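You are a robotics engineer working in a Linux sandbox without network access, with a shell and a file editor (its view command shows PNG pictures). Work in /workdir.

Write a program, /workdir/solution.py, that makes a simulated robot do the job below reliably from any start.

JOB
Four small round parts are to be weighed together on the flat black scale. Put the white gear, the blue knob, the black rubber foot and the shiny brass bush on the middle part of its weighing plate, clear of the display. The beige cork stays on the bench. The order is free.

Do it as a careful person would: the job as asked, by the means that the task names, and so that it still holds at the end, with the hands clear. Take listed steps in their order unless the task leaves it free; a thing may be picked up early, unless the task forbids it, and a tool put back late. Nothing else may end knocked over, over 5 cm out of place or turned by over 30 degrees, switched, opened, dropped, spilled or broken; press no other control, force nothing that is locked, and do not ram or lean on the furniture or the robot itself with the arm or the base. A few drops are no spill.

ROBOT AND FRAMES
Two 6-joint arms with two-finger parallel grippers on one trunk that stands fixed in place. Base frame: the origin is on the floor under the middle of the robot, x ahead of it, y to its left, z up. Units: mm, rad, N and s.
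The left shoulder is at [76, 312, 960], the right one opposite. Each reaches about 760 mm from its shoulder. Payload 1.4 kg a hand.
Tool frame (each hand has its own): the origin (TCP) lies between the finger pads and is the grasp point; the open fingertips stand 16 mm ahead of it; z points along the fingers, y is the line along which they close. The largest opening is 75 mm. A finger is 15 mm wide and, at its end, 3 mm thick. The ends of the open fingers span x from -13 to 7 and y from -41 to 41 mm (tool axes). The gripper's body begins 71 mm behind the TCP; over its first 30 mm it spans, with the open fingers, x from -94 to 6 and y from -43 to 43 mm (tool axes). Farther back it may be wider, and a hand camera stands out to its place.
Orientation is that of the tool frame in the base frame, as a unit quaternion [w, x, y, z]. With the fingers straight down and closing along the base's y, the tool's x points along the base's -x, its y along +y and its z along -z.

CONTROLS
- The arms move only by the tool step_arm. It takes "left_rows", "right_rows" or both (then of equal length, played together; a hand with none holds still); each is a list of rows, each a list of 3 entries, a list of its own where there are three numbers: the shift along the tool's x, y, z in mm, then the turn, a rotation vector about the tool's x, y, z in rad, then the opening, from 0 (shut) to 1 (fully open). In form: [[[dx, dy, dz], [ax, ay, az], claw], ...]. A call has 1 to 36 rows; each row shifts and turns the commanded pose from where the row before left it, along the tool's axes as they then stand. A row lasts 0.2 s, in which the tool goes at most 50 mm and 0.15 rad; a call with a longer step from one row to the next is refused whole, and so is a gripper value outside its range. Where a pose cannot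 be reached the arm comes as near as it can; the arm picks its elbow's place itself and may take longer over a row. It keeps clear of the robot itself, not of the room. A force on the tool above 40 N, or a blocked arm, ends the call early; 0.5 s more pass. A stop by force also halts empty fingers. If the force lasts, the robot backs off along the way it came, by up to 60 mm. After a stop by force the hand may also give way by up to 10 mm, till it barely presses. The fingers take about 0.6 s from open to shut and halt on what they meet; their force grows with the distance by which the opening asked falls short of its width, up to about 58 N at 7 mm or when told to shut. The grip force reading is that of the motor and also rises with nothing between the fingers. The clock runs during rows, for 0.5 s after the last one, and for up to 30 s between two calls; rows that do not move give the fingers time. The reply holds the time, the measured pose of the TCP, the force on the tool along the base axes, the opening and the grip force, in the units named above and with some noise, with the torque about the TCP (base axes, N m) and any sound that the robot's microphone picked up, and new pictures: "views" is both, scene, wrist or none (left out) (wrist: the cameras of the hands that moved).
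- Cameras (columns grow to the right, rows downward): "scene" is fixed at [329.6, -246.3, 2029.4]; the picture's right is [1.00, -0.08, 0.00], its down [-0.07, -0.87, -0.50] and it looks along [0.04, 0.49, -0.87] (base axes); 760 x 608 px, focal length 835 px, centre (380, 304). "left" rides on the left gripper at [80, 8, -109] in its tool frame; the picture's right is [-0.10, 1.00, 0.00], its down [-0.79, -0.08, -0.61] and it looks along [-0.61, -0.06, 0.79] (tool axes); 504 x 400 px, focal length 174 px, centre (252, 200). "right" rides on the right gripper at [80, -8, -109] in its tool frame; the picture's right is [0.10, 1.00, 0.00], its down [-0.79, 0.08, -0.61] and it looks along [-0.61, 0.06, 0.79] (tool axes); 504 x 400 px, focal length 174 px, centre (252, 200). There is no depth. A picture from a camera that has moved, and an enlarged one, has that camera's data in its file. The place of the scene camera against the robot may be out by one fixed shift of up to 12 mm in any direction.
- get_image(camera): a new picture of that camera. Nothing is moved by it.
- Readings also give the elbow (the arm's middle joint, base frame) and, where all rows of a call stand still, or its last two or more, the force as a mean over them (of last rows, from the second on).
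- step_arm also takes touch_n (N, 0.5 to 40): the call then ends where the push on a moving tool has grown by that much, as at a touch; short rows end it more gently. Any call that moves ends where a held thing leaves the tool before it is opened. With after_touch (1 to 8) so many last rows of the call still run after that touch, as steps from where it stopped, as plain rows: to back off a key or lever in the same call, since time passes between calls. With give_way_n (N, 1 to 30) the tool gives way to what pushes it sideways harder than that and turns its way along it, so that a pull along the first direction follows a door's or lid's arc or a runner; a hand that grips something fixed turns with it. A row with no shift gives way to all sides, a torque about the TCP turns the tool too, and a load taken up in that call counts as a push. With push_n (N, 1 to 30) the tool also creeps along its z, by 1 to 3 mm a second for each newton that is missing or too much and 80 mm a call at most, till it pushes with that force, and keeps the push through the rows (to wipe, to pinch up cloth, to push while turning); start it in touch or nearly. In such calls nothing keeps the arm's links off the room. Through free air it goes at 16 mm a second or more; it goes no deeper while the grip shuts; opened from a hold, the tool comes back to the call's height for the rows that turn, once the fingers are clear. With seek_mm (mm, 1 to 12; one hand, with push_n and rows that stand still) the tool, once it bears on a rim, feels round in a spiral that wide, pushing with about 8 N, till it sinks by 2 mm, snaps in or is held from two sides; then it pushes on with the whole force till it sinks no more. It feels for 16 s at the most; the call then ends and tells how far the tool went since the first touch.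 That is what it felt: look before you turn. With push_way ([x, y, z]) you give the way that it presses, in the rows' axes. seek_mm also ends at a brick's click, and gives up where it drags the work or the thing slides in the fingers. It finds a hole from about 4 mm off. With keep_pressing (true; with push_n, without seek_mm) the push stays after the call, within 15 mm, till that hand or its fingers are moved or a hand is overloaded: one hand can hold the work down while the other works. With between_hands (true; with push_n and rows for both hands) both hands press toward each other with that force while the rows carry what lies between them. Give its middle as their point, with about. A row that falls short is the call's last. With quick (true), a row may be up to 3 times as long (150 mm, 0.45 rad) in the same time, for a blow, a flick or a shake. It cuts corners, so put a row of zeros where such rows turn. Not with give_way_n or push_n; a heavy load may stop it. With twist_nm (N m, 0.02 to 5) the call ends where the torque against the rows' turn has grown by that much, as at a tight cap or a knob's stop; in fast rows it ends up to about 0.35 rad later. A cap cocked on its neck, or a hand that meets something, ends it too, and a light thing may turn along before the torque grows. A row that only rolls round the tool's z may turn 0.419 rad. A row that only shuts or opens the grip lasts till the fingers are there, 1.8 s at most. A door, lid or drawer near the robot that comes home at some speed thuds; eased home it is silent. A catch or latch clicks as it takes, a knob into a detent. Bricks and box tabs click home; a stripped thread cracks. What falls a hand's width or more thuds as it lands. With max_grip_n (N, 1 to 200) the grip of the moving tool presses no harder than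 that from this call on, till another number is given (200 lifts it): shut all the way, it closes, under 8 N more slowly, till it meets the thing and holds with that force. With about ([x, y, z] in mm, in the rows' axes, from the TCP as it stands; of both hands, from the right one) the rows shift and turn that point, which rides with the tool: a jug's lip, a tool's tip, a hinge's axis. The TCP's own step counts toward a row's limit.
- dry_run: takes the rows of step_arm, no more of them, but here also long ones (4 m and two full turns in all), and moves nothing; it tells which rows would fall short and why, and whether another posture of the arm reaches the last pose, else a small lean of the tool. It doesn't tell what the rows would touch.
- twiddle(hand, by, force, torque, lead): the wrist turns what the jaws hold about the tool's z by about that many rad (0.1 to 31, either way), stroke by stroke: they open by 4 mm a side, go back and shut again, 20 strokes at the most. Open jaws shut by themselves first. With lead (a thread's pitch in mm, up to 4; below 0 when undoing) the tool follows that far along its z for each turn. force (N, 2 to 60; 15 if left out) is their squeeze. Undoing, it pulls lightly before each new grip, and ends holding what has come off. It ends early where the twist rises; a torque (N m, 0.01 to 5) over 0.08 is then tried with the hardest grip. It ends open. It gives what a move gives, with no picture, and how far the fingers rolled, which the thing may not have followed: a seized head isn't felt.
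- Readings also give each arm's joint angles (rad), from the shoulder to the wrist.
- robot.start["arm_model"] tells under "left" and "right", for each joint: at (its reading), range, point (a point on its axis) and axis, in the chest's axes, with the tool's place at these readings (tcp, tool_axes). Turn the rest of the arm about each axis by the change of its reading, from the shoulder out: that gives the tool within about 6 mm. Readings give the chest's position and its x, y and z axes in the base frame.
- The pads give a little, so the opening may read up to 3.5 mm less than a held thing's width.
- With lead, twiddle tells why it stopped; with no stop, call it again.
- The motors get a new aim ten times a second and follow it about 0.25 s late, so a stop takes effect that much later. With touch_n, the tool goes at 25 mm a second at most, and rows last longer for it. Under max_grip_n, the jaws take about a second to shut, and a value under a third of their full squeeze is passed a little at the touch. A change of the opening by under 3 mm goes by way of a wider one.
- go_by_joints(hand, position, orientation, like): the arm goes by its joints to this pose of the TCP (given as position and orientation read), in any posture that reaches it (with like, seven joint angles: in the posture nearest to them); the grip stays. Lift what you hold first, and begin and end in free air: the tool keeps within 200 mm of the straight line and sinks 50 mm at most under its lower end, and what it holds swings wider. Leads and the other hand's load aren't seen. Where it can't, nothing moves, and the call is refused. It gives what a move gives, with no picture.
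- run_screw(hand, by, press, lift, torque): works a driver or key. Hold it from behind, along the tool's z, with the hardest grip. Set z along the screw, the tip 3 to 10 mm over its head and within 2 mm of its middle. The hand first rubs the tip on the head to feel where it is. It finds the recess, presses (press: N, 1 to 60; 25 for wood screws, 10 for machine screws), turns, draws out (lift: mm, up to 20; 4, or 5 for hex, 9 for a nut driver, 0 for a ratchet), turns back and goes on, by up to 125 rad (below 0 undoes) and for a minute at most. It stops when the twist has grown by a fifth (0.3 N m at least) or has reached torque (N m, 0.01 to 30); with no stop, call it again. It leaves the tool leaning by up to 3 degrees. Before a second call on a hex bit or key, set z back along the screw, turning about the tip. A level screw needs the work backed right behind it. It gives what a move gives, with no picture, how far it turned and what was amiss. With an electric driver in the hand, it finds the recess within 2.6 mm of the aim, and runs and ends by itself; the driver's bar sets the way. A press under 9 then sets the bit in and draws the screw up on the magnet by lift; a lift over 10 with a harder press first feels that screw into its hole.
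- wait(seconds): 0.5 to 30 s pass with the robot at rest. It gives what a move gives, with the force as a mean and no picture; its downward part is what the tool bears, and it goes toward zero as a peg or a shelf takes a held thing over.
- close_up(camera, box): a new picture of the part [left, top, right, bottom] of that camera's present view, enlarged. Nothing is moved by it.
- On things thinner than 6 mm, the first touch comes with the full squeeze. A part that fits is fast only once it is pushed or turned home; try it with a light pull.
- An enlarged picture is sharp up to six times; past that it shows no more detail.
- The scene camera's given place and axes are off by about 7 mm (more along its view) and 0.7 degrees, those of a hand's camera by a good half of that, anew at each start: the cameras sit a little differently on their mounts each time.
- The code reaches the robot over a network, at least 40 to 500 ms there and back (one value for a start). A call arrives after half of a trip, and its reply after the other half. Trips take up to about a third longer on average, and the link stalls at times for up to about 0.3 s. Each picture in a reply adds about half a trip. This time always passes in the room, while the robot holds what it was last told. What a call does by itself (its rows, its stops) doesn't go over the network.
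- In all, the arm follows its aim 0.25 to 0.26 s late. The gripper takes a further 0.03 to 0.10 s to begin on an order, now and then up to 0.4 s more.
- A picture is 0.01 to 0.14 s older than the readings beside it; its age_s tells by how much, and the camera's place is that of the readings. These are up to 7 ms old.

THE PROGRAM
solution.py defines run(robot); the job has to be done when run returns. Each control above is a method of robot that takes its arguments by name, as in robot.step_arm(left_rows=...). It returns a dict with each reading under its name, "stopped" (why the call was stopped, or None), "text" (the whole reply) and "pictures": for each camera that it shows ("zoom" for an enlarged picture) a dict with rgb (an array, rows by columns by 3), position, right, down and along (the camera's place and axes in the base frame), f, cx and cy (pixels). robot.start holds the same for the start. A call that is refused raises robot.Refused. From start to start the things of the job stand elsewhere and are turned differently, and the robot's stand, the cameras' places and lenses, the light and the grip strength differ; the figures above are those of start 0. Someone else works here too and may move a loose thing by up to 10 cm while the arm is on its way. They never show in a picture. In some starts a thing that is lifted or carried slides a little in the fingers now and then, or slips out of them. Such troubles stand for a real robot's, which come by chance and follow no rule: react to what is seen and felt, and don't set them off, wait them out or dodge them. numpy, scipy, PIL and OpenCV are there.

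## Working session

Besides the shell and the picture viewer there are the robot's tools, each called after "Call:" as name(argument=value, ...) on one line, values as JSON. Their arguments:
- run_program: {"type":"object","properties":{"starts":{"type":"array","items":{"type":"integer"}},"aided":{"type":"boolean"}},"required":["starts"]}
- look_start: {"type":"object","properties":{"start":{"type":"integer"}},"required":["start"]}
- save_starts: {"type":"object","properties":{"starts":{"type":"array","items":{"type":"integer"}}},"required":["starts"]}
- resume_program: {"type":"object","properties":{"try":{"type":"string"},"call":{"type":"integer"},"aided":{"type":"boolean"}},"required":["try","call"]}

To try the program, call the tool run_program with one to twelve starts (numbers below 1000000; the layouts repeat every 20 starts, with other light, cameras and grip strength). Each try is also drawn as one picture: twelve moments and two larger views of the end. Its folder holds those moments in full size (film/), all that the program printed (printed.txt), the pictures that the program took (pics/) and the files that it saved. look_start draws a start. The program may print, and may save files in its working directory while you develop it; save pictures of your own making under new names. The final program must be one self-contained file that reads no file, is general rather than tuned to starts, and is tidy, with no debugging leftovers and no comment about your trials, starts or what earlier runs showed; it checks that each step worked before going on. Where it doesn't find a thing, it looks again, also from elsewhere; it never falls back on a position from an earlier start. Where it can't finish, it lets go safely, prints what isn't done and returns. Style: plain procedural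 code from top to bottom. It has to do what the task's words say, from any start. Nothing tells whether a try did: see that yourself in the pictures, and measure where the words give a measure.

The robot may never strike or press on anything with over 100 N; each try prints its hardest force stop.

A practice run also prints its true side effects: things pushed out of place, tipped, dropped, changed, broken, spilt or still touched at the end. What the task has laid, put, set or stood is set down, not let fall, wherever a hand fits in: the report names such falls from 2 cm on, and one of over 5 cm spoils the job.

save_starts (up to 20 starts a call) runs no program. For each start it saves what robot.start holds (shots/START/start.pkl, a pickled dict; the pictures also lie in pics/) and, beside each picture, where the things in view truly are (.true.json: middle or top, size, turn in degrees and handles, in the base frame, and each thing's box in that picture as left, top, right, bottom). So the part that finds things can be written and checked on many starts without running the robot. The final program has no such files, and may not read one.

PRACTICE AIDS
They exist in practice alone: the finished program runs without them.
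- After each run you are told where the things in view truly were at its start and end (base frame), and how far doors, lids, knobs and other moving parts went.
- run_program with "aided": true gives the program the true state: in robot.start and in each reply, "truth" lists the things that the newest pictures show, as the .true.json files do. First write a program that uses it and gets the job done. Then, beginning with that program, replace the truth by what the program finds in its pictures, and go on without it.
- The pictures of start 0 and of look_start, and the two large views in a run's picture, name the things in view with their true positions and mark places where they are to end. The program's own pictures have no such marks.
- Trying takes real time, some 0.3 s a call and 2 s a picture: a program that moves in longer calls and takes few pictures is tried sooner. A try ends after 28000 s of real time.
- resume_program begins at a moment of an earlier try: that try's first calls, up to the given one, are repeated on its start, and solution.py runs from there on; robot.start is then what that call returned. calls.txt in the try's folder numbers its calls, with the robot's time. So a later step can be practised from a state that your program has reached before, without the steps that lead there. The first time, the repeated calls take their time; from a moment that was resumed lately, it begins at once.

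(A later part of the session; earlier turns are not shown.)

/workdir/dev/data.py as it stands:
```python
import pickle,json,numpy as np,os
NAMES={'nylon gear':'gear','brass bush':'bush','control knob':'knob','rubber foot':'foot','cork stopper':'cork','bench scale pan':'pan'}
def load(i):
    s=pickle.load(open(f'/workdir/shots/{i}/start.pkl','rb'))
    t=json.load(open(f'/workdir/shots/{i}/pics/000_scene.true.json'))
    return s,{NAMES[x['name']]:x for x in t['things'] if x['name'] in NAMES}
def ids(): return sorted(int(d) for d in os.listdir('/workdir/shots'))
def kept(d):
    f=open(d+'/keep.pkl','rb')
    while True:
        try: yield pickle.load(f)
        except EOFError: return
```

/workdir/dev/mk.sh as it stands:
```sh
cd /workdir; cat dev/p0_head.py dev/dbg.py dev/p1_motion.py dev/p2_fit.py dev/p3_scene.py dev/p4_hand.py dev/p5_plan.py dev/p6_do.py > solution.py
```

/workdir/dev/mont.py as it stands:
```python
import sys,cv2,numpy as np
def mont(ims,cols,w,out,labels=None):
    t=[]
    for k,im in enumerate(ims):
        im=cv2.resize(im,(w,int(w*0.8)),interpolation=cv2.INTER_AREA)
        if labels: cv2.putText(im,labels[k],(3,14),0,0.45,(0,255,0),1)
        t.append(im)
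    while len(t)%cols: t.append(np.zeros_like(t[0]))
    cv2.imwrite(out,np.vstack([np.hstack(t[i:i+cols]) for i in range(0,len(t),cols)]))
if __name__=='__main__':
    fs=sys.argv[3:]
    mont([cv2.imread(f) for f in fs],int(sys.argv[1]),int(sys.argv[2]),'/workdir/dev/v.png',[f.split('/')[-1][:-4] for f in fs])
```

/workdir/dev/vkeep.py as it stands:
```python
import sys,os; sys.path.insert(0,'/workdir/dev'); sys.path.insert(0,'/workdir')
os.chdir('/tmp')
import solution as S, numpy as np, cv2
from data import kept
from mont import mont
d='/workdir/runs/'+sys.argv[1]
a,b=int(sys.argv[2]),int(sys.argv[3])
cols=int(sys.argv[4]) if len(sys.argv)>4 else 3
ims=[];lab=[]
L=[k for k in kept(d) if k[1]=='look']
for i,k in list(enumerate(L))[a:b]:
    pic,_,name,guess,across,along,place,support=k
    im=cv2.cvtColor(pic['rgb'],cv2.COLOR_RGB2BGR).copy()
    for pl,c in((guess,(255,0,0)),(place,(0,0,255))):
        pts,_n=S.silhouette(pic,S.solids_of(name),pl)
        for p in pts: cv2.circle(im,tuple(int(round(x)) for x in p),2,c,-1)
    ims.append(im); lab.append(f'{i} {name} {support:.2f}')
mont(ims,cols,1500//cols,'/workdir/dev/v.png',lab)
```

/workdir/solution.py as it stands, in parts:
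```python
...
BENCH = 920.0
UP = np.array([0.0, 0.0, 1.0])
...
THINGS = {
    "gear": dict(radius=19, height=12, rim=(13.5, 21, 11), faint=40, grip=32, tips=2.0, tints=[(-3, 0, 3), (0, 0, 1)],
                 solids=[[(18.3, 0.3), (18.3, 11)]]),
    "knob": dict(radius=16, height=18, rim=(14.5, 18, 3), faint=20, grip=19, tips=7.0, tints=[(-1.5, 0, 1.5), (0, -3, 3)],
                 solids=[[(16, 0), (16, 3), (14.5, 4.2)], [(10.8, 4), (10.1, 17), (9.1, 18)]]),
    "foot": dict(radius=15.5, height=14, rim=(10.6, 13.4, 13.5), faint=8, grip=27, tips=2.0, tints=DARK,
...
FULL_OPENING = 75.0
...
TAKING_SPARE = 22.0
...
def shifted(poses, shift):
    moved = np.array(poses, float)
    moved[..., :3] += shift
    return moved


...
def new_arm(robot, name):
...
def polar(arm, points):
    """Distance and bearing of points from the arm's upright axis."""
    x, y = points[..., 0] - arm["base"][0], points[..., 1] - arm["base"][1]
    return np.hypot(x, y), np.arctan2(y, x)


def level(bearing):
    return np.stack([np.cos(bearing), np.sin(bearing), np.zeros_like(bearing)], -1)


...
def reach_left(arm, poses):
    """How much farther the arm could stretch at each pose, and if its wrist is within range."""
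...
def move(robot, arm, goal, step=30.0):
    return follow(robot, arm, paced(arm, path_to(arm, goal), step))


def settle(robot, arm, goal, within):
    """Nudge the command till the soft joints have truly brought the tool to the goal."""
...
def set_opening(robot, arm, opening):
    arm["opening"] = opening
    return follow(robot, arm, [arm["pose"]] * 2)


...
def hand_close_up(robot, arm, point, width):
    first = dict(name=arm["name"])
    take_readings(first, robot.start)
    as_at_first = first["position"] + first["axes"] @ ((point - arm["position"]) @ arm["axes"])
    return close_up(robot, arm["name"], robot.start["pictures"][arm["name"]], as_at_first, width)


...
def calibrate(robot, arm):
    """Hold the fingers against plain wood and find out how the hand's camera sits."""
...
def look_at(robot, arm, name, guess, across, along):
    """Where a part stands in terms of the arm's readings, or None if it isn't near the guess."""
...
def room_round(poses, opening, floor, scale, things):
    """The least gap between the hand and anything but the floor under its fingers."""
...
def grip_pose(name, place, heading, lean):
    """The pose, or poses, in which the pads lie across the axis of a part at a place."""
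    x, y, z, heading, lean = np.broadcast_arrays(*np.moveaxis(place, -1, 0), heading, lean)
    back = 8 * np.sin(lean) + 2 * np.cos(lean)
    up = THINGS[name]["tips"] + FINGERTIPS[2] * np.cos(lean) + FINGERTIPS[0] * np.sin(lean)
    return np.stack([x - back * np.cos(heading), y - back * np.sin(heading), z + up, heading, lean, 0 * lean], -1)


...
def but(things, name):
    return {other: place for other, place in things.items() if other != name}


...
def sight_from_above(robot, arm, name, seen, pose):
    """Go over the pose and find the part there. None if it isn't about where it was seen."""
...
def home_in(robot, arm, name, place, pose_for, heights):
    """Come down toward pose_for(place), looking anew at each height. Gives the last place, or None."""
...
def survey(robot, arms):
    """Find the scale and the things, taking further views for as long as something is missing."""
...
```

Call:
run_program(starts=[100,101,102,103,104,105,106,107,108,109,110,111])

```text
start 100: the program ran to its end; ended at 334 s after 167 calls; force stops 0; side effects: none; picture: runs/018_start100/film.png
truly, at the start (base frame, mm): nylon gear middle [510.0, 442.0, 926.0], turned 119.0 degrees; bench scale pan top [578.0, 277.0, 938.0], turned -90.0 degrees; brass bush middle [343.0, 137.0, 929.0], turned 43.0 degrees; control knob middle [667.0, 499.0, 929.0], turned -158.0 degrees; rubber foot middle [372.0, 228.0, 927.0], turned 135.0 degrees; printer door middle [186.0, 743.0, 1170.0], turned to 0.0 degrees (shut 0.0, open 115.0); printer start button middle [310.0, 746.0, 967.0], slid to -0.0 (shut 0.0, open 3.0); build plate middle [180.0, 951.0, 1018.0], slid to -0.0 (shut 0.0, open 200.0); filament printer middle [219.0, 940.0, 1171.0], turned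 0.0 degrees; bench scale tare button middle [474.0, 222.0, 939.0], slid to -0.0 (shut 0.0, open 2.0)
truly, at the end (base frame, mm): nylon gear middle [558.0, 255.0, 944.0], turned 90.0 degrees; bench scale pan top [578.0, 277.0, 938.0], turned -90.0 degrees; brass bush middle [622.0, 246.0, 947.0], turned 81.0 degrees; control knob middle [537.0, 326.0, 947.0], turned 16.0 degrees; rubber foot middle [606.0, 297.0, 945.0], turned 148.0 degrees; bench scale tare button middle [474.0, 222.0, 939.0], slid to -0.0 (shut 0.0, open 2.0); bench scale middle [560.0, 277.0, 929.0], turned -90.0 degrees; cork stopper middle [600.0, 97.0, 931.0], turned -90.0 degrees
truly, parts that move: printer door turns from 0 (shut) to 115 (open) degrees: 0 at the start, 0 to 0 on the way, 0 at the end; printer start button slides from 0 (shut) to 3 (open) mm: -0 at the start, -0 to -0 on the way, -0 at the end; build plate slides from 0 (shut) to 200 (open) mm: -0 at the start, -0 to -0 on the way, -0 at the end; bench scale tare button slides from 0 (shut) to 2 (open) mm: -0 at the start, -0 to -0 on the way, -0 at the end
The left arm stopped early: stopped in row 15 (left hand): the held thing left the tool; the commanded pose is now the measured one
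The knob slipped out of the fingers.
The gear is 27 mm within the middle of the plate.
The knob is 7 mm within the middle of the plate.
The foot is 28 mm within the middle of the plate.
The bush is 18 mm within the middle of the plate.

start 101: the program ran to its end; ended at 285 s after 148 calls; force stops 0; side effects: none; picture: runs/018_start101/film.png
truly, at the start (base frame, mm): nylon gear middle [395.0, 205.0, 926.0], turned -90.0 degrees; bench scale pan top [578.0, -18.0, 938.0], turned -90.0 degrees; brass bush middle [429.0, -183.0, 929.0], turned 174.0 degrees; control knob middle [613.0, 119.0, 929.0], turned -153.0 degrees; rubber foot middle [492.0, 149.0, 927.0], turned 23.0 degrees; bench scale middle [560.0, -18.0, 929.0], turned -90.0 degrees; bench scale tare button middle [474.0, -73.0, 939.0], slid to -0.0 (shut 0.0, open 2.0)
truly, at the end (base frame, mm): nylon gear middle [611.0, 12.0, 944.0], turned -120.0 degrees; bench scale pan top [578.0, -18.0, 938.0], turned -90.0 degrees; brass bush middle [610.0, -51.0, 947.0], turned -180.0 degrees; control knob middle [548.0, -38.0, 947.0], turned -155.0 degrees; rubber foot middle [545.0, 16.0, 945.0], turned -4.0 degrees; bench scale tare button middle [474.0, -73.0, 939.0], slid to -0.0 (shut 0.0, open 2.0); cork stopper middle [600.0, -198.0, 931.0], turned -90.0 degrees; bench scale middle [560.0, -18.0, 929.0], turned -90.0 degrees
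truly, parts that move: bench scale tare button slides from 0 (shut) to 2 (open) mm: -0 at the start, -0 to -0 on the way, -0 at the end
The gear is 22 mm within the middle of the plate.
The knob is 23 mm within the middle of the plate.
The foot is 21 mm within the middle of the plate.
The bush is 28 mm within the middle of the plate.

start 102: the program ran to its end; ended at 354 s after 171 calls; force stops 0; side effects: none; picture: runs/018_start102/film.png
truly, at the start (base frame, mm): nylon gear middle [492.0, 127.0, 926.0], turned -8.0 degrees; bench scale pan top [578.0, -7.0, 938.0], turned -90.0 degrees; brass bush middle [343.0, -165.0, 929.0], turned 135.0 degrees; control knob middle [768.0, 194.0, 929.0], turned 73.0 degrees; rubber foot middle [384.0, 138.0, 927.0], turned 16.0 degrees; bench scale tare button middle [474.0, -62.0, 939.0], slid to -0.0 (shut 0.0, open 2.0); bench scale middle [560.0, -7.0, 929.0], turned -90.0 degrees
truly, at the end (base frame, mm): nylon gear middle [614.0, 19.0, 944.0], turned 1.0 degrees; bench scale pan top [578.0, -7.0, 938.0], turned -90.0 degrees; brass bush middle [606.0, -35.0, 947.0], turned 135.0 degrees; control knob middle [547.0, -29.0, 947.0], turned 70.0 degrees; rubber foot middle [540.0, 32.0, 945.0], turned 14.0 degrees; bench scale tare button middle [474.0, -62.0, 939.0], slid to -0.0 (shut 0.0, open 2.0); cork stopper middle [600.0, -187.0, 931.0], turned -90.0 degrees; bench scale middle [560.0, -7.0, 929.0], turned -90.0 degrees
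truly, parts that move: bench scale tare button slides from 0 (shut) to 2 (open) mm: -0 at the start, -0 to -0 on the way, -0 at the end; front case latch turns from 0 (shut) to 80 (open) degrees: 0 at the start, 0 to 0 on the way, 0 at the end
The gear is 17 mm within the middle of the plate.
The knob is 22 mm within the middle of the plate.
The foot is 16 mm within the middle of the plate.
The bush is 32 mm within the middle of the plate.

start 103: the program ran to its end; ended at 298 s after 152 calls; force stops 0; side effects: none; picture: runs/018_start103/film.png
truly, at the start (base frame, mm): nylon gear middle [577.0, 406.0, 926.0], turned 113.0 degrees; bench scale pan top [578.0, 175.0, 938.0], turned -90.0 degrees; brass bush middle [422.0, 175.0, 929.0], turned -39.0 degrees; control knob middle [660.0, 336.0, 929.0], turned -96.0 degrees; rubber foot middle [415.0, 282.0, 927.0], turned 98.0 degrees; bench scale tare button middle [474.0, 120.0, 939.0], slid to -0.0 (shut 0.0, open 2.0); bench scale middle [560.0, 175.0, 929.0], turned -90.0 degrees; printer start button middle [310.0, 646.0, 967.0], slid to -0.0 (shut 0.0, open 3.0); printer door middle [186.0, 643.0, 1170.0], turned to 0.0 degrees (shut 0.0, open 115.0); printer heater dial middle [50.0, 641.0, 956.0], turned to 0.0 degrees (shut 0.0, open 90.0); cork stopper middle [600.0, -5.0, 931.0], turned -90.0 degrees
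truly, at the end (base frame, mm): nylon gear middle [578.0, 196.0, 944.0], turned 51.0 degrees; bench scale pan top [578.0, 175.0, 938.0], turned -90.0 degrees; brass bush middle [629.0, 204.0, 947.0], turned -67.0 degrees; control knob middle [610.0, 156.0, 947.0], turned -115.0 degrees; rubber foot middle [543.0, 150.0, 945.0], turned 83.0 degrees; bench scale tare button middle [474.0, 120.0, 939.0], slid to -0.0 (shut 0.0, open 2.0); bench scale middle [560.0, 175.0, 929.0], turned -90.0 degrees; printer start button middle [310.0, 646.0, 967.0], slid to -0.0 (shut 0.0, open 3.0); printer door middle [186.0, 643.0, 1170.0], turned to 0.0 degrees (shut 0.0, open 115.0); printer heater dial middle [50.0, 641.0, 956.0], turned to 0.0 degrees (shut 0.0, open 90.0)
truly, parts that move: bench scale tare button slides from 0 (shut) to 2 (open) mm: -0 at the start, -0 to -0 on the way, -0 at the end; printer start button slides from 0 (shut) to 3 (open) mm: -0 at the start, -0 to -0 on the way, -0 at the end; printer door turns from 0 (shut) to 115 (open) degrees: 0 at the start, 0 to 0 on the way, 0 at the end; printer heater dial turns from 0 (shut) to 90 (open) degrees: 0 at the start, 0 to 0 on the way, 0 at the end
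The gear is 32 mm within the middle of the plate.
The knob is 25 mm within the middle of the plate.
The foot is 18 mm within the middle of the plate.
The bush is 12 mm within the middle of the plate.

start 104: the program ran to its end; ended at 312 s after 161 calls; force stops 0; side effects: none; picture: runs/018_start104/film.png
truly, at the start (base frame, mm): nylon gear middle [402.0, 457.0, 926.0], turned 1.0 degrees; bench scale pan top [609.0, 230.0, 938.0], turned -90.0 degrees; brass bush middle [375.0, 102.0, 929.0], turned 145.0 degrees; control knob middle [634.0, 387.0, 929.0], turned -78.0 degrees; rubber foot middle [568.0, 369.0, 927.0], turned -93.0 degrees; printer heater dial middle [50.0, 741.0, 956.0], turned to 0.0 degrees (shut 0.0, open 90.0); printer door middle [186.0, 743.0, 1170.0], turned to 0.0 degrees (shut 0.0, open 115.0); printer start button middle [310.0, 746.0, 967.0], slid to -0.0 (shut 0.0, open 3.0); build plate middle [180.0, 951.0, 1018.0], slid to -0.0 (shut 0.0, open 200.0); filament printer middle [219.0, 940.0, 1171.0], turned 0.0 degrees
truly, at the end (base frame, mm): nylon gear middle [655.0, 209.0, 944.0], turned 4.0 degrees; bench scale pan top [609.0, 230.0, 938.0], turned -90.0 degrees; brass bush middle [571.0, 260.0, 947.0], turned 174.0 degrees; control knob middle [584.0, 208.0, 947.0], turned -130.0 degrees; rubber foot middle [643.0, 267.0, 945.0], turned -89.0 degrees; bench scale tare button middle [505.0, 175.0, 939.0], slid to -0.0 (shut 0.0, open 2.0); bench scale middle [591.0, 230.0, 929.0], turned -90.0 degrees
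truly, parts that move: printer heater dial turns from 0 (shut) to 90 (open) degrees: 0 at the start, 0 to 0 on the way, 0 at the end; printer door turns from 0 (shut) to 115 (open) degrees: 0 at the start, 0 to 0 on the way, 0 at the end; printer start button slides from 0 (shut) to 3 (open) mm: -0 at the start, -0 to -0 on the way, -0 at the end; build plate slides from 0 (shut) to 200 (open) mm: -0 at the start, -0 to -0 on the way, -0 at the end; bench scale tare button slides from 0 (shut) to 2 (open) mm: -0 at the start, -0 to -0 on the way, -0 at the end
The grip missed the knob.
The gear is 5 mm within the middle of the plate.
The knob is 28 mm within the middle of the plate.
The foot is 18 mm within the middle of the plate.
The bush is 22 mm within the middle of the plate.

start 105: the program ran to its end; ended at 322 s after 170 calls; force stops 0; side effects: none; picture: runs/018_start105/film.png
truly, at the start (base frame, mm): nylon gear middle [561.0, 431.0, 926.0], turned -30.0 degrees; bench scale pan top [578.0, 284.0, 938.0], turned -90.0 degrees; brass bush middle [366.0, 122.0, 929.0], turned 153.0 degrees; control knob middle [713.0, 432.0, 929.0], turned -63.0 degrees; rubber foot middle [511.0, 423.0, 927.0], turned 91.0 degrees; printer heater dial middle [50.0, 741.0, 956.0], turned to 0.0 degrees (shut 0.0, open 90.0); printer door middle [186.0, 743.0, 1170.0], turned to 0.0 degrees (shut 0.0, open 115.0); printer start button middle [310.0, 746.0, 967.0], slid to -0.0 (shut 0.0, open 3.0); build plate middle [180.0, 951.0, 1018.0], slid to -0.0 (shut 0.0, open 200.0); filament printer middle [219.0, 940.0, 1171.0], turned 0.0 degrees
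truly, at the end (base frame, mm): nylon gear middle [565.0, 314.0, 944.0], turned -30.0 degrees; bench scale pan top [578.0, 284.0, 938.0], turned -90.0 degrees; brass bush middle [547.0, 251.0, 947.0], turned 175.0 degrees; control knob middle [603.0, 261.0, 947.0], turned -64.0 degrees; rubber foot middle [617.0, 317.0, 945.0], turned 106.0 degrees; bench scale tare button middle [474.0, 229.0, 939.0], slid to -0.0 (shut 0.0, open 2.0); bench scale middle [560.0, 284.0, 929.0], turned -90.0 degrees; cork stopper middle [600.0, 104.0, 931.0], turned -90.0 degrees
truly, parts that move: printer heater dial turns from 0 (shut) to 90 (open) degrees: 0 at the start, 0 to 0 on the way, 0 at the end; printer door turns from 0 (shut) to 115 (open) degrees: 0 at the start, 0 to 0 on the way, 0 at the end; printer start button slides from 0 (shut) to 3 (open) mm: -0 at the start, -0 to -0 on the way, -0 at the end; build plate slides from 0 (shut) to 200 (open) mm: -0 at the start, -0 to -0 on the way, -0 at the end; bench scale tare button slides from 0 (shut) to 2 (open) mm: -0 at the start, -0 to -0 on the way, -0 at the end
The gear is 24 mm within the middle of the plate.
The knob is 30 mm within the middle of the plate.
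The foot is 17 mm within the middle of the plate.
The bush is 26 mm within the middle of the plate.

start 106: the program ran to its end; ended at 300 s after 144 calls; force stops 0; side effects: none; picture: runs/018_start106/film.png
truly, at the start (base frame, mm): nylon gear middle [526.0, 377.0, 926.0], turned -169.0 degrees; bench scale pan top [530.0, 130.0, 938.0], turned -90.0 degrees; brass bush middle [348.0, 139.0, 929.0], turned -6.0 degrees; control knob middle [590.0, 333.0, 929.0], turned -129.0 degrees; rubber foot middle [396.0, 284.0, 927.0], turned 95.0 degrees; printer heater dial middle [50.0, 641.0, 956.0], turned to 0.0 degrees (shut 0.0, open 90.0); printer door middle [186.0, 643.0, 1170.0], turned to 0.0 degrees (shut 0.0, open 115.0); printer start button middle [310.0, 646.0, 967.0], slid to -0.0 (shut 0.0, open 3.0); build plate middle [180.0, 851.0, 1018.0], slid to -0.0 (shut 0.0, open 200.0); filament printer middle [219.0, 840.0, 1171.0], turned 0.0 degrees; filament spool middle [407.0, 870.0, 1184.0], turned 0.0 degrees
truly, at the end (base frame, mm): nylon gear middle [520.0, 150.0, 944.0], turned 132.0 degrees; bench scale pan top [530.0, 130.0, 938.0], turned -90.0 degrees; brass bush middle [570.0, 159.0, 947.0], turned -5.0 degrees; control knob middle [565.0, 110.0, 947.0], turned -154.0 degrees; rubber foot middle [493.0, 103.0, 945.0], turned 71.0 degrees; bench scale tare button middle [426.0, 75.0, 939.0], slid to -0.0 (shut 0.0, open 2.0); bench scale middle [512.0, 130.0, 929.0], turned -90.0 degrees; printer start button middle [310.0, 646.0, 967.0], slid to -0.0 (shut 0.0, open 3.0); printer door middle [186.0, 643.0, 1170.0], turned to 0.0 degrees (shut 0.0, open 115.0); printer heater dial middle [50.0,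 641.0, 956.0], turned to 0.0 degrees (shut 0.0, open 90.0); cork stopper middle [552.0, -50.0, 931.0], turned -90.0 degrees
truly, parts that move: printer heater dial turns from 0 (shut) to 90 (open) degrees: 0 at the start, 0 to 0 on the way, 0 at the end; printer door turns from 0 (shut) to 115 (open) degrees: 0 at the start, 0 to 0 on the way, 0 at the end; printer start button slides from 0 (shut) to 3 (open) mm: -0 at the start, -0 to -0 on the way, -0 at the end; build plate slides from 0 (shut) to 200 (open) mm: -0 at the start, -0 to -0 on the way, -0 at the end; bench scale tare button slides from 0 (shut) to 2 (open) mm: -0 at the start, -0 to -0 on the way, -0 at the end
The gear is 31 mm within the middle of the plate.
The knob is 20 mm within the middle of the plate.
The foot is 16 mm within the middle of the plate.
The bush is 20 mm within the middle of the plate.

start 107: the program ran to its end; ended at 357 s after 189 calls; force stops 0; side effects: none; picture: runs/018_start107/film.png
truly, at the start (base frame, mm): nylon gear middle [410.0, 244.0, 926.0], turned -121.0 degrees; bench scale pan top [578.0, 8.0, 938.0], turned -90.0 degrees; brass bush middle [376.0, 110.0, 929.0], turned -72.0 degrees; control knob middle [650.0, 272.0, 929.0], turned -59.0 degrees; rubber foot middle [452.0, 139.0, 927.0], turned -1.0 degrees; bench scale tare button middle [474.0, -47.0, 939.0], slid to -0.0 (shut 0.0, open 2.0); bench scale middle [560.0, 8.0, 929.0], turned -90.0 degrees
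truly, at the end (base frame, mm): nylon gear middle [552.0, -28.0, 944.0], turned -147.0 degrees; bench scale pan top [578.0, 8.0, 938.0], turned -90.0 degrees; brass bush middle [604.0, -13.0, 947.0], turned -92.0 degrees; control knob middle [536.0, 45.0, 947.0], turned -175.0 degrees; rubber foot middle [603.0, 39.0, 945.0], turned -5.0 degrees; bench scale tare button middle [474.0, -47.0, 939.0], slid to -0.0 (shut 0.0, open 2.0); cork stopper middle [600.0, -172.0, 931.0], turned -90.0 degrees; bench scale middle [560.0, 8.0, 929.0], turned -90.0 degrees
truly, parts that move: bench scale tare button slides from 0 (shut) to 2 (open) mm: -0 at the start, -0 to -0 on the way, -0 at the end; front case latch turns from 0 (shut) to 80 (open) degrees: 0 at the start, 0 to 0 on the way, 0 at the end
The grip missed the knob.
The grip missed the knob.
The gear is 16 mm within the middle of the plate.
The knob is 12 mm within the middle of the plate.
The foot is 23 mm within the middle of the plate.
The bush is 35 mm within the middle of the plate.

start 108: the program ran to its end; ended at 321 s after 145 calls; force stops 0; side effects: none; picture: runs/018_start108/film.png
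truly, at the start (base frame, mm): nylon gear middle [526.0, 256.0, 926.0], turned -103.0 degrees; bench scale pan top [578.0, -50.0, 938.0], turned -90.0 degrees; brass bush middle [513.0, -162.0, 929.0], turned -81.0 degrees; control knob middle [636.0, 269.0, 929.0], turned 178.0 degrees; rubber foot middle [519.0, 126.0, 927.0], turned -26.0 degrees; bench scale tare button middle [474.0, -105.0, 939.0], slid to -0.0 (shut 0.0, open 2.0); cork stopper middle [600.0, -230.0, 931.0], turned -90.0 degrees; bench scale middle [560.0, -50.0, 929.0], turned -90.0 degrees
truly, at the end (base frame, mm): nylon gear middle [562.0, -84.0, 944.0], turned -116.0 degrees; bench scale pan top [578.0, -50.0, 938.0], turned -90.0 degrees; brass bush middle [618.0, -90.0, 947.0], turned -136.0 degrees; control knob middle [602.0, -22.0, 947.0], turned 165.0 degrees; rubber foot middle [539.0, -15.0, 945.0], turned -41.0 degrees; bench scale tare button middle [474.0, -105.0, 939.0], slid to -0.0 (shut 0.0, open 2.0); cork stopper middle [600.0, -230.0, 931.0], turned -90.0 degrees; bench scale middle [560.0, -50.0, 929.0], turned -90.0 degrees
truly, parts that move: bench scale tare button slides from 0 (shut) to 2 (open) mm: -0 at the start, -0 to -0 on the way, -0 at the end; front case latch turns from 0 (shut) to 80 (open) degrees: 0 at the start, 0 to 0 on the way, 0 at the end; printer door turns from 0 (shut) to 115 (open) degrees: 0 at the start, 0 to 0 on the way, 0 at the end
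The gear is 16 mm within the middle of the plate.
The knob is 25 mm within the middle of the plate.
The foot is 15 mm within the middle of the plate.
The bush is 20 mm within the middle of the plate.

start 109: the program ran to its end; ended at 358 s after 172 calls; force stops 0; side effects: none; picture: runs/018_start109/film.png
truly, at the start (base frame, mm): nylon gear middle [513.0, 208.0, 926.0], turned -80.0 degrees; bench scale pan top [578.0, -15.0, 938.0], turned -90.0 degrees; brass bush middle [451.0, -156.0, 929.0], turned -7.0 degrees; control knob middle [725.0, 229.0, 929.0], turned 100.0 degrees; rubber foot middle [412.0, 24.0, 927.0], turned 109.0 degrees; printer start button middle [310.0, 646.0, 967.0], slid to -0.0 (shut 0.0, open 3.0); printer door middle [186.0, 643.0, 1170.0], turned to 0.0 degrees (shut 0.0, open 115.0); bench scale tare button middle [474.0, -70.0, 939.0], slid to -0.0 (shut 0.0, open 2.0); bench scale middle [560.0, -15.0, 929.0], turned -90.0 degrees
truly, at the end (base frame, mm): nylon gear middle [606.0, 13.0, 944.0], turned -96.0 degrees; bench scale pan top [578.0, -15.0, 938.0], turned -90.0 degrees; brass bush middle [613.0, -44.0, 947.0], turned -13.0 degrees; control knob middle [542.0, 23.0, 947.0], turned 77.0 degrees; rubber foot middle [549.0, -39.0, 945.0], turned 109.0 degrees; bench scale tare button middle [474.0, -70.0, 939.0], slid to -0.0 (shut 0.0, open 2.0); printer start button middle [310.0, 646.0, 967.0], slid to -0.0 (shut 0.0, open 3.0); printer door middle [186.0, 643.0, 1170.0], turned to 0.0 degrees (shut 0.0, open 115.0); cork stopper middle [600.0, -195.0, 931.0], turned -90.0 degrees; bench scale middle [560.0, -15.0, 929.0], turned -90.0 degrees
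truly, parts that move: printer start button slides from 0 (shut) to 3 (open) mm: -0 at the start, -0 to -0 on the way, -0 at the end; printer door turns from 0 (shut) to 115 (open) degrees: 0 at the start, 0 to 0 on the way, 0 at the end; bench scale tare button slides from 0 (shut) to 2 (open) mm: -0 at the start, -0 to -0 on the way, -0 at the end
The gear is 24 mm within the middle of the plate.
The knob is 17 mm within the middle of the plate.
The foot is 24 mm within the middle of the plate.
The bush is 26 mm within the middle of the plate.

start 110: the program ran to its end; ended at 315 s after 167 calls; force stops 0; side effects: none; picture: runs/018_start110/film.png
truly, at the start (base frame, mm): nylon gear middle [382.0, 384.0, 926.0], turned -129.0 degrees; bench scale pan top [578.0, 209.0, 938.0], turned -90.0 degrees; brass bush middle [379.0, 136.0, 929.0], turned -111.0 degrees; control knob middle [624.0, 362.0, 929.0], turned -40.0 degrees; rubber foot middle [348.0, 300.0, 927.0], turned 15.0 degrees; bench scale tare button middle [474.0, 154.0, 939.0], slid to -0.0 (shut 0.0, open 2.0); bench scale middle [560.0, 209.0, 929.0], turned -90.0 degrees; printer start button middle [310.0, 646.0, 967.0], slid to -0.0 (shut 0.0, open 3.0); printer door middle [186.0, 643.0, 1170.0], turned to 0.0 degrees (shut 0.0, open 115.0); cork stopper middle [600.0, 29.0, 931.0], turned -90.0 degrees; printer heater dial middle [50.0, 641.0, 956.0], turned to 0.0 degrees (shut 0.0, open 90.0)
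truly, at the end (base frame, mm): nylon gear middle [620.0, 184.0, 944.0], turned -133.0 degrees; bench scale pan top [578.0, 209.0, 938.0], turned -90.0 degrees; brass bush middle [550.0, 237.0, 947.0], turned -99.0 degrees; control knob middle [548.0, 185.0, 947.0], turned -60.0 degrees; rubber foot middle [609.0, 245.0, 945.0], turned 10.0 degrees; bench scale tare button middle [474.0, 154.0, 939.0], slid to -0.0 (shut 0.0, open 2.0); bench scale middle [560.0, 209.0, 929.0], turned -90.0 degrees; printer start button middle [310.0, 646.0, 967.0], slid to -0.0 (shut 0.0, open 3.0); printer door middle [186.0, 643.0, 1170.0], turned to 0.0 degrees (shut 0.0, open 115.0); printer heater dial middle [50.0, 641.0, 956.0], turned to 0.0 degrees (shut 0.0, open 90.0)
truly, parts that move: bench scale tare button slides from 0 (shut) to 2 (open) mm: -0 at the start, -0 to -0 on the way, -0 at the end; printer start button slides from 0 (shut) to 3 (open) mm: -0 at the start, -0 to -0 on the way, -0 at the end; printer door turns from 0 (shut) to 115 (open) degrees: 0 at the start, 0 to 0 on the way, 0 at the end; printer heater dial turns from 0 (shut) to 90 (open) degrees: 0 at the start, 0 to 0 on the way, 0 at the end
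The grip missed the knob.
The gear is 10 mm within the middle of the plate.
The knob is 25 mm within the middle of the plate.
The foot is 21 mm within the middle of the plate.
The bush is 33 mm within the middle of the plate.

start 111: the program ran to its end; ended at 405 s after 180 calls; force stops 0; side effects: none; picture: runs/018_start111/film.png
truly, at the start (base frame, mm): nylon gear middle [424.0, 186.0, 926.0], turned -132.0 degrees; bench scale pan top [578.0, -23.0, 938.0], turned -90.0 degrees; brass bush middle [449.0, -165.0, 929.0], turned 73.0 degrees; control knob middle [677.0, 144.0, 929.0], turned -12.0 degrees; rubber foot middle [369.0, 106.0, 927.0], turned -132.0 degrees; bench scale middle [560.0, -23.0, 929.0], turned -90.0 degrees; bench scale tare button middle [474.0, -78.0, 939.0], slid to -0.0 (shut 0.0, open 2.0)
truly, at the end (base frame, mm): nylon gear middle [611.0, -1.0, 944.0], turned -158.0 degrees; bench scale pan top [578.0, -23.0, 938.0], turned -90.0 degrees; brass bush middle [615.0, -59.0, 947.0], turned 71.0 degrees; control knob middle [556.0, -44.0, 947.0], turned -33.0 degrees; rubber foot middle [536.0, 22.0, 945.0], turned -131.0 degrees; bench scale tare button middle [474.0, -78.0, 939.0], slid to -0.0 (shut 0.0, open 2.0); cork stopper middle [600.0, -203.0, 931.0], turned -90.0 degrees; bench scale middle [560.0, -23.0, 929.0], turned -90.0 degrees
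truly, parts that move: bench scale tare button slides from 0 (shut) to 2 (open) mm: -0 at the start, -0 to -0 on the way, -0 at the end; front case latch turns from 0 (shut) to 80 (open) degrees: 0 at the start, 0 to 0 on the way, 0 at the end
The gear is 22 mm within the middle of the plate.
The knob is 30 mm within the middle of the plate.
The foot is 10 mm within the middle of the plate.
The bush is 25 mm within the middle of the plate.
```

```bash
cd /workdir && cp solution.py dev/sol_018.py; grep -h "out of reach" runs/*/trace.txt | head -2 | cut -c1-600; for s in 104 107 110; do echo "== $s"; grep -A5 "^take knob" runs/018_start$s/log.txt | grep -v "^$\|^--"; done; echo == 100; tail -22 runs/018_start100/log.txt | cut -c1-330; grep -B5 -A2 "left the tool" runs/018_start100/trace.txt | cut -c1-200; grep -h "^placed" runs/018_*/log.txt | awk '{printf "%s; ", $0}' | sed 's/placed //g; s/ error//g; s/ margin \([0-9]*\)\.[0-9]*/ \1/g'
```

```text
== 104
take knob 0.31 [ 6.8 45.   0. ]
stretch 0.01
look knob 0.92 [639.3 391.3 926. ] [-3.4  2.1  0.8]
stretch 0.02
look knob 0.91 [639.4 391.3 926.1] [ 0.1 -0.   0.2]
at grip [1.  0.3 0.6]
take knob 0.42 [ 6.8 42.5  0. ]
stretch 0.01
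look knob 0.93 [620.7 388.8 924.9] [-2.7 -1.9  0.3]
stretch 0.01
look knob 0.91 [620.7 388.  925.4] [ 0.  -0.9  0.5]
at grip [ 0.9  0.8 -0.6]
== 107
take knob 0.76 [-1.1 47.5  0. ]
stretch -0.00
look knob 0.95 [655.7 272.7 919.9] [-1.3 -0.2  3. ]
stretch 0.01
look knob 0.93 [657.3 271.9 919.4] [ 1.6 -0.7 -0.4]
at grip [-0.9 -0.2  1. ]
take knob 0.51 [-1.2 42.5  0. ]
stretch -0.00
look knob 0.94 [631.  271.4 918.7] [-1.  -0.2  1.2]
stretch -0.00
look knob 0.93 [631.  270.5 920. ] [-0.  -0.9  1.3]
at grip [-0.5 -0.3 -0.4]
take knob 0.49 [-1. 40.  0.]
stretch -0.00
look knob 0.95 [609.6 273.9 919. ] [-0.4 -0.5  1.6]
stretch -0.00
look knob 0.93 [610.  272.9 919.5] [ 0.4 -1.   0.6]
at grip [-0.   0.9  0.5]
== 110
take knob 0.24 [ 6.1 42.5  0. ]
stretch 0.02
look knob 0.93 [631.4 363.2 926.1] [-2.3  2.2 -0.4]
stretch 0.03
look knob 0.9 [631.2 364.8 926.7] [-0.3  1.6  0.5]
at grip [-0.4  0.1 -1.1]
take knob 0.41 [ 6.2 37.5  0. ]
stretch 0.01
look knob 0.94 [597.  362.4 924.7] [-3.3  2.1  0.5]
stretch 0.02
look knob 0.91 [596.  363.6 925.8] [-1.   1.2  1.1]
at grip [-0.2  0.6 -0.5]
== 100
stretch 0.00
look knob 0.99 [665.1 517.6 942.5] [-9.6  0.7 -5.5]
stretch 0.01
look knob 0.98 [662.4 514.8 944.1] [-2.7 -2.8  1.7]
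stretch 0.02
look knob 0.95 [661.5 514.  942.8] [-0.8 -0.8 -1.3]

survey scene [558.1 287.9 938.   -0. ] [(0.87, 'knob', array([614., 486., 920.])), (0.84, 'cork', array([595., 108., 920.])), (0.98, 'gear', array([555.4, 264.1, 938. ])), (0.88, 'foot', array([603.3, 306.2, 938. ])), (0.97, 'bush', array([619.1, 254.8, 938. ]))]
[('knob', 'left', 0.78, array([-15.,  33.,   0.]))]
stretch 0.04
look knob 0.94 [621.9 496.5 943.4] [ 8.9 -1.1  0.9]
take knob 0.81 [18.6 45.   0. ]
stretch 0.07
look knob 0.9 [621.9 495.1 941.2] [-0.  -1.4 -2.2]
stretch 0.08
look knob 0.9 [619.5 492.2 940.7] [-2.4 -2.9 -0.5]
at grip [-0.5 -0.1 -0.1]
width 18.4
put knob 0.65 [-22.1  32.6  20.4] [ 2.5 45.   0. ]
resync [3.9 0.7 0.5]

survey scene [558.1 287.8 938.   -0. ] [(0.84, 'cork', array([595., 108., 920.])), (0.98, 'gear', array([555.4, 264.1, 938. ])), (0.89, 'knob', array([536. , 335.5, 938. ])), (0.88, 'foot', array([603.2, 306.2, 938. ])), (0.97, 'bush', array([619. , 254.8, 938. ]))]
right_joint angles: [0.0, -0.377, 0.0, 1.915, 1.344, 1.569, 0.002]
right_elbow: [-15.4, -298.8, 1206.4]
left joints allow a turn about the tool's z of: [2.094, -2.094]
chest position: [-0.0, -0.1, 959.8]
chest axes: [[1.0, 0.0, 0.0], [0.0, 1.0, 0.0], [0.0, 0.0, 1.0]]
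stopped in row 15 (left hand): the held thing left the tool; the commanded pose is now the measured one
325.3 left 5 cmd [ 558.6  346.1 1015. ] [ 6.5 44.4  0.2] miss [0.6 0.2 0.1] w 0.2 F [-4.7, -0.5, -2.4] slack 86 
329.8 left 19 cmd [ 245.   299.9 1030. ] [ 0. 15.  0.] miss [3.9 0.7 0.5] w 0.2 F [2.8, 0.5, 3.1] slack 170 
foot [ 7.2 14.3  3.2] 27; bush [-7.2 -0.6 -0. ] 17; gear [-3.8 -3.2  0.3] 27; gear [ 2.3 -3.3  3.8] 21; bush [9.4 1.4 1.4] 28; knob [ 7.5 -9.9 -1.5] 23; foot [-0.8  2.4 -5.6] 21; gear [-4.6 -0.1  1.4] 16; bush [ 5.1 -2.5  2.8] 32; foot [ 9.8 -9.4 -0.6] 15; knob [ 8.1 -6.2 -3.7] 22; knob [ 1.6 -9.   0.3] 24; bush [-6.2  7.6  2.8] 11; foot [ 5.8 -8.5 -7. ] 17; gear [-9.4  9.7  4.8] 32; foot [ 1.8 -3.7  0. ] 18; gear [-15.5  -2.    3. ] 5; bush [10.8  3.9 -3.7] 21; knob [ 7.1 -2.2 -0.2] 28; foot [1.1 1.8 1.4] 17; gear [-7.3 -0.7  0.8] 23; bush [5.  1.7 2.4] 26; knob [ 9.8 -3.5 -4. ] 29; knob [-3.2 -6.6  1.9] 18; bush [-2.6  3.2 -0.2] 20; foot [ 6.8 -6.2 -2.6] 16; gear [-7.   5.9  4.7] 31; bush [  4.1 -10.4  -2.9] 33; gear [ 1.   2.2 -0.1] 16; foot [ 6.3 -2.2 -2.8] 23; knob [14.2 -6.8 -3.7] 12; knob [ 2.9 -3.7  4.1] 25; gear [-8.9  4.   3.6] 18; bush [1.9 5.7 5.4] 21; foot [ 7.4 -4.3 -3.4] 15; gear [ 6.7 -0.2  0.4] 24; bush [ 0.2  3.6 -0.1] 26; foot [ 4.8 -0.7  1.7] 24; knob [ 8.7 -4.8 -0.9] 17; foot [ 3.3 -0.2  0.3] 20; gear [-10.6  -1.9   1.6] 10; bush [ 1.9  3.7 -3.9] 33; knob [ 7.4 -4.   1.1] 24; gear [-1.8  4.7  3.5] 20; bush [1.1 1.5 2.2] 24; foot [ 11.4 -12.4  -5.3] 9; knob [-0.4 -0.   3.2] 29; 
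```

```bash
cd /workdir && for s in 104 107 110; do grep -A7 "^take knob" runs/018_start$s/log.txt | grep "width"; done; grep -h -B8 "^width" runs/018_*/log.txt | grep "^take\|^width" | paste - - | awk '{print $2, $NF}' | sort | awk '{a[$1]=a[$1]" "$2} END{for(k in a) print k, a[k]}'; grep -n "^3[012][0-9]\.[0-9] left" runs/018_start100/trace.txt | cut -c1-150; grep -B4 -A2 " w [-0]*0\.[0-9] " runs/018_start110/trace.txt | head -20; python3 - <<'E'
import sys; sys.path.insert(0,'/workdir/dev')
from data import kept
print([(i,k[2]) for i,k in enumerate(k for k in kept('/workdir/runs/018_start107') if k[1]=='look')])
E
python3 dev/vkeep.py 018_start107 9 18
```

```text
width 0.0
width 19.8
width 0.1
width 0.1
width 16.9
width 0.0
width 20.0
foot  28.2 28.2 29.0 29.0 29.1 29.1 29.2 29.3 29.3 29.5 29.5 29.7
gear  30.3 30.3 30.4 30.5 30.6 30.7 30.7 32.2 32.7 32.8 32.9 33.1
bush  16.6 16.9 16.9 17.0 17.0 17.1 17.5 18.0 18.1 18.2 18.2 18.3
knob  0.0 0.0 0.1 0.1 16.9 18.2 18.4 19.2 19.4 19.5 19.6 19.6 19.8 19.8 19.8 20.0
119:302.0 left 5 cmd [615.8 493.1 960.4] [18.6 44.6  0. ] miss [-1.7 -1.7  5.6] w 41.0 F [0.0, -0.1, 1.3] slack 40 
120:303.7 left 5 cmd [614.8 492.  957. ] [18.6 44.6  0. ] miss [-1.8 -0.4  2.4] w 41.0 F [5.3, 1.8, 3.5] slack 43 
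121:305.4 left 5 cmd [614.7 490.9 958.2] [18.6 44.9  0. ] miss [-1.8  0.2  1.1] w 41.0 F [-0.5, 1.0, 0.5] slack 44 
122:307.1 left 5 cmd [614.6 490.1 959.5] [18.6 45.1  0. ] miss [-1.7  0.2 -0. ] w 41.0 F [4.1, 1.2, 1.2] slack 44 
123:308.8 left 5 cmd [614.5 489.9 960.7] [18.6 45.1  0. ] miss [-1.6  0.2 -1.2] w 41.0 F [2.0, 1.2, 1.5] slack 44 
124:310.4 left 5 cmd [614.4 489.8 961.8] [18.6 45.   0. ] miss [-1.6  0.5 -2.2] w 41.0 F [2.1, 1.8, 0.4] slack 43 
125:312.1 left 5 cmd [614.4 489.5 962.9] [18.6 44.9  0. ] miss [-1.6  0.4 -3.3] w 41.0 F [0.4, 0.8, 0.1] slack 42 
126:313.8 left 5 cmd [614.4 489.6 964. ] [18.6 44.8  0. ] miss [-1.7  0.  -4.4] w 41.0 F [-0.5, 0.0, -0.8] slack 41 
127:315.5 left 5 cmd [614.4 489.8 965.1] [18.6 44.7  0. ] miss [-2.1  0.1 -4. ] w 41.0 F [-4.5, -1.4, -2.2] slack 40 
128:317.8 left 3 cmd [614.4 489.8 965.1] [18.6 44.7  0. ] miss [-1.6 -0.1  3.9] w 18.4 F [-4.2, -0.7, 0.4] slack 40 
129:320.0 left 7 cmd [614.4 489.8 984.3] [18.6 44.7  0. ] miss [-2.7 -0.6  3.1] w 18.4 F [-7.6, -2.6, -2.6] slack 32 
130:323.6 left 20 cmd [ 539.3  311.3 1011. ] [ 2.5 45.   0. ] miss [19.3 34.8 -6.3] w 0.2 F [-3.4, -0.7, -4.5] slack 108 time_s: 323.6
151:325.3 left 5 cmd [ 558.6  346.1 1015. ] [ 6.5 44.4  0.2] miss [0.6 0.2 0.1] w 0.2 F [-4.7, -0.5, -2.4] slack 86 
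152:329.8 left 19 cmd [ 245.   299.9 1030. ] [ 0. 15.  0.] miss [3.9 0.7 0.5] w 0.2 F [2.8, 0.5, 3.1] slack 170 
32.9 left 5 cmd [623.7 366.2 951.4] [ 6.1 43.2  0. ] miss [ 1.4 -2.5 -6.4] w 41.3 F [6.9, 0.5, 0.1] slack 57 
34.6 left 5 cmd [623.2 366.5 953.2] [ 6.1 43.3  0. ] miss [ 0.9 -2.2 -8.1] w 41.3 F [4.6, 0.6, 1.0] slack 57 
36.3 left 5 cmd [623.3 366.3 954.8] [ 6.1 43.4  0. ] miss [ 0.7 -1.9 -9.5] w 41.3 F [2.9, -0.1, -1.7] slack 56 
38.0 left 5 cmd [623.6 366.  956.4] [ 6.1 43.5  0. ] miss [  0.3  -1.8 -10. ] w 41.3 F [-2.4, 0.0, -1.7] slack 56 
40.6 left 3 cmd [623.6 366.  956.4] [ 6.1 43.5  0. ] miss [-0.2 -1.5 -7.9] w 0.0 F [2.7, -0.2, -0.9] slack 56 
42.1 left 3 cmd [623.6 366.  956.4] [ 6.1 43.5  0. ] miss [ 0.1 -1.5 -7.7] w 40.7 F [5.6, 1.1, 0.2] slack 56 
44.7 left 10 cmd [ 623.6  366.  1015. ] [ 6.1 43.5  0. ] miss [-0.5 -1.6  2.8] w 40.7 F [-7.8, -1.4, -2.1] slack 27 
[(0, 'knob'), (1, 'knob'), (2, 'knob'), (3, 'bush'), (4, 'bush'), (5, 'bush'), (6, 'gear'), (7, 'gear'), (8, 'gear'), (9, 'foot'), (10, 'foot'), (11, 'foot'), (12, 'knob'), (13, 'knob'), (14, 'knob'), (15, 'knob'), (16, 'knob'), (17, 'knob')]
```

View /workdir/dev/v.png

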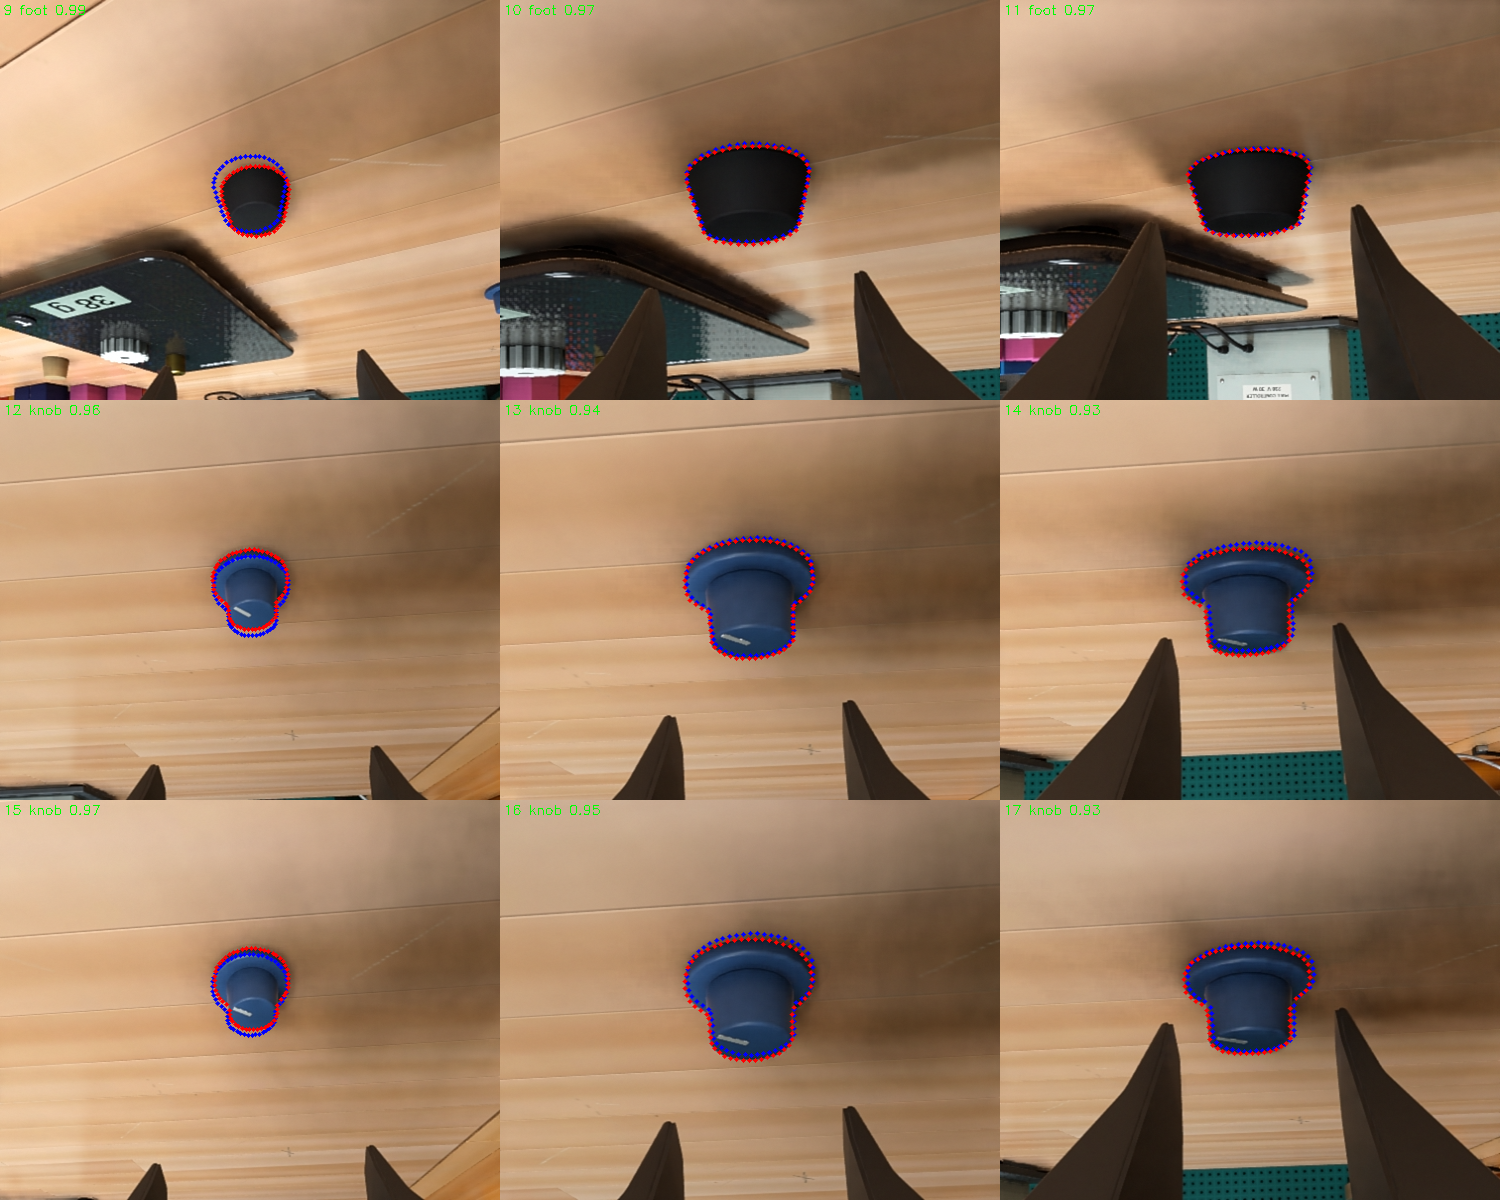

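```bash
cd /workdir && sh dev/mk.sh; cat > dev/x_window.py <<'E'

def run(robot):
    arms = [new_arm(robot, name) for name in ("left", "right")]
    for name, lean in (('knob',45),('knob',25),('bush',45),('foot',45),('gear',45)):
        out=[]
        lean=np.radians(lean)
        fresh=True
        for d in (-3,-6,-9,-12,3,6,9):
            if any(w<5 and np.sign(e)==np.sign(d) for e,w,_ in out): continue
            if fresh:
                scale, things = survey(robot, arms)
                if name not in things: break
                arm = min(arms, key=lambda a: polar(a, things[name])[0])
                calibrate(robot, arm)
                h = polar(arm, things[name])[1]
                arm['opening']=FULL_OPENING
                g=grip_pose(name, things[name], h, lean)
                if reach_left(arm,g)[0]<5 or room_round(g,50,BENCH,scale,but(things,name))<1: out.append((d,-1,0)); break
                place = sight_from_above(robot, arm, name, things[name], g)
                if place is None: continue
            arm['opening']=THINGS[name]['grip']+TAKING_SPARE
            pf=lambda at: grip_pose(name, at+d*level(h), h, lean)
            place=home_in(robot, arm, name, place, pf, (28,7) if fresh else (7,))
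            fresh=True
            if place is None: continue
            settle(robot, arm, pf(place), 1.5)
            p0=look_at(robot,arm,name,place,10,10)
            set_opening(robot, arm, 0.0); w=arm['width']
            hand_close_up(robot,arm,arm['position'],70)
            set_opening(robot, arm, THINGS[name]['grip']+TAKING_SPARE)
            p1=look_at(robot,arm,name,place,15,15) if w>5 else None
            e=None if p0 is None else arm['position']-grip_pose(name,p0,h,lean)[:3]
            out.append((d,w,'at %s moved %s'%(None if e is None else '%.1f/%.1f'%(e@level(h),e[2]), None if p1 is None or p0 is None else '%.1f'%((p1-p0)@level(h)))))
            if p1 is not None:
                fresh=False; place=p1
                move(robot,arm,shifted(arm['pose'],25*UP),8)
        print(name, round(np.degrees(lean)), out)
E
cat dev/x_window.py >> solution.py
```

```text
(no output)
```

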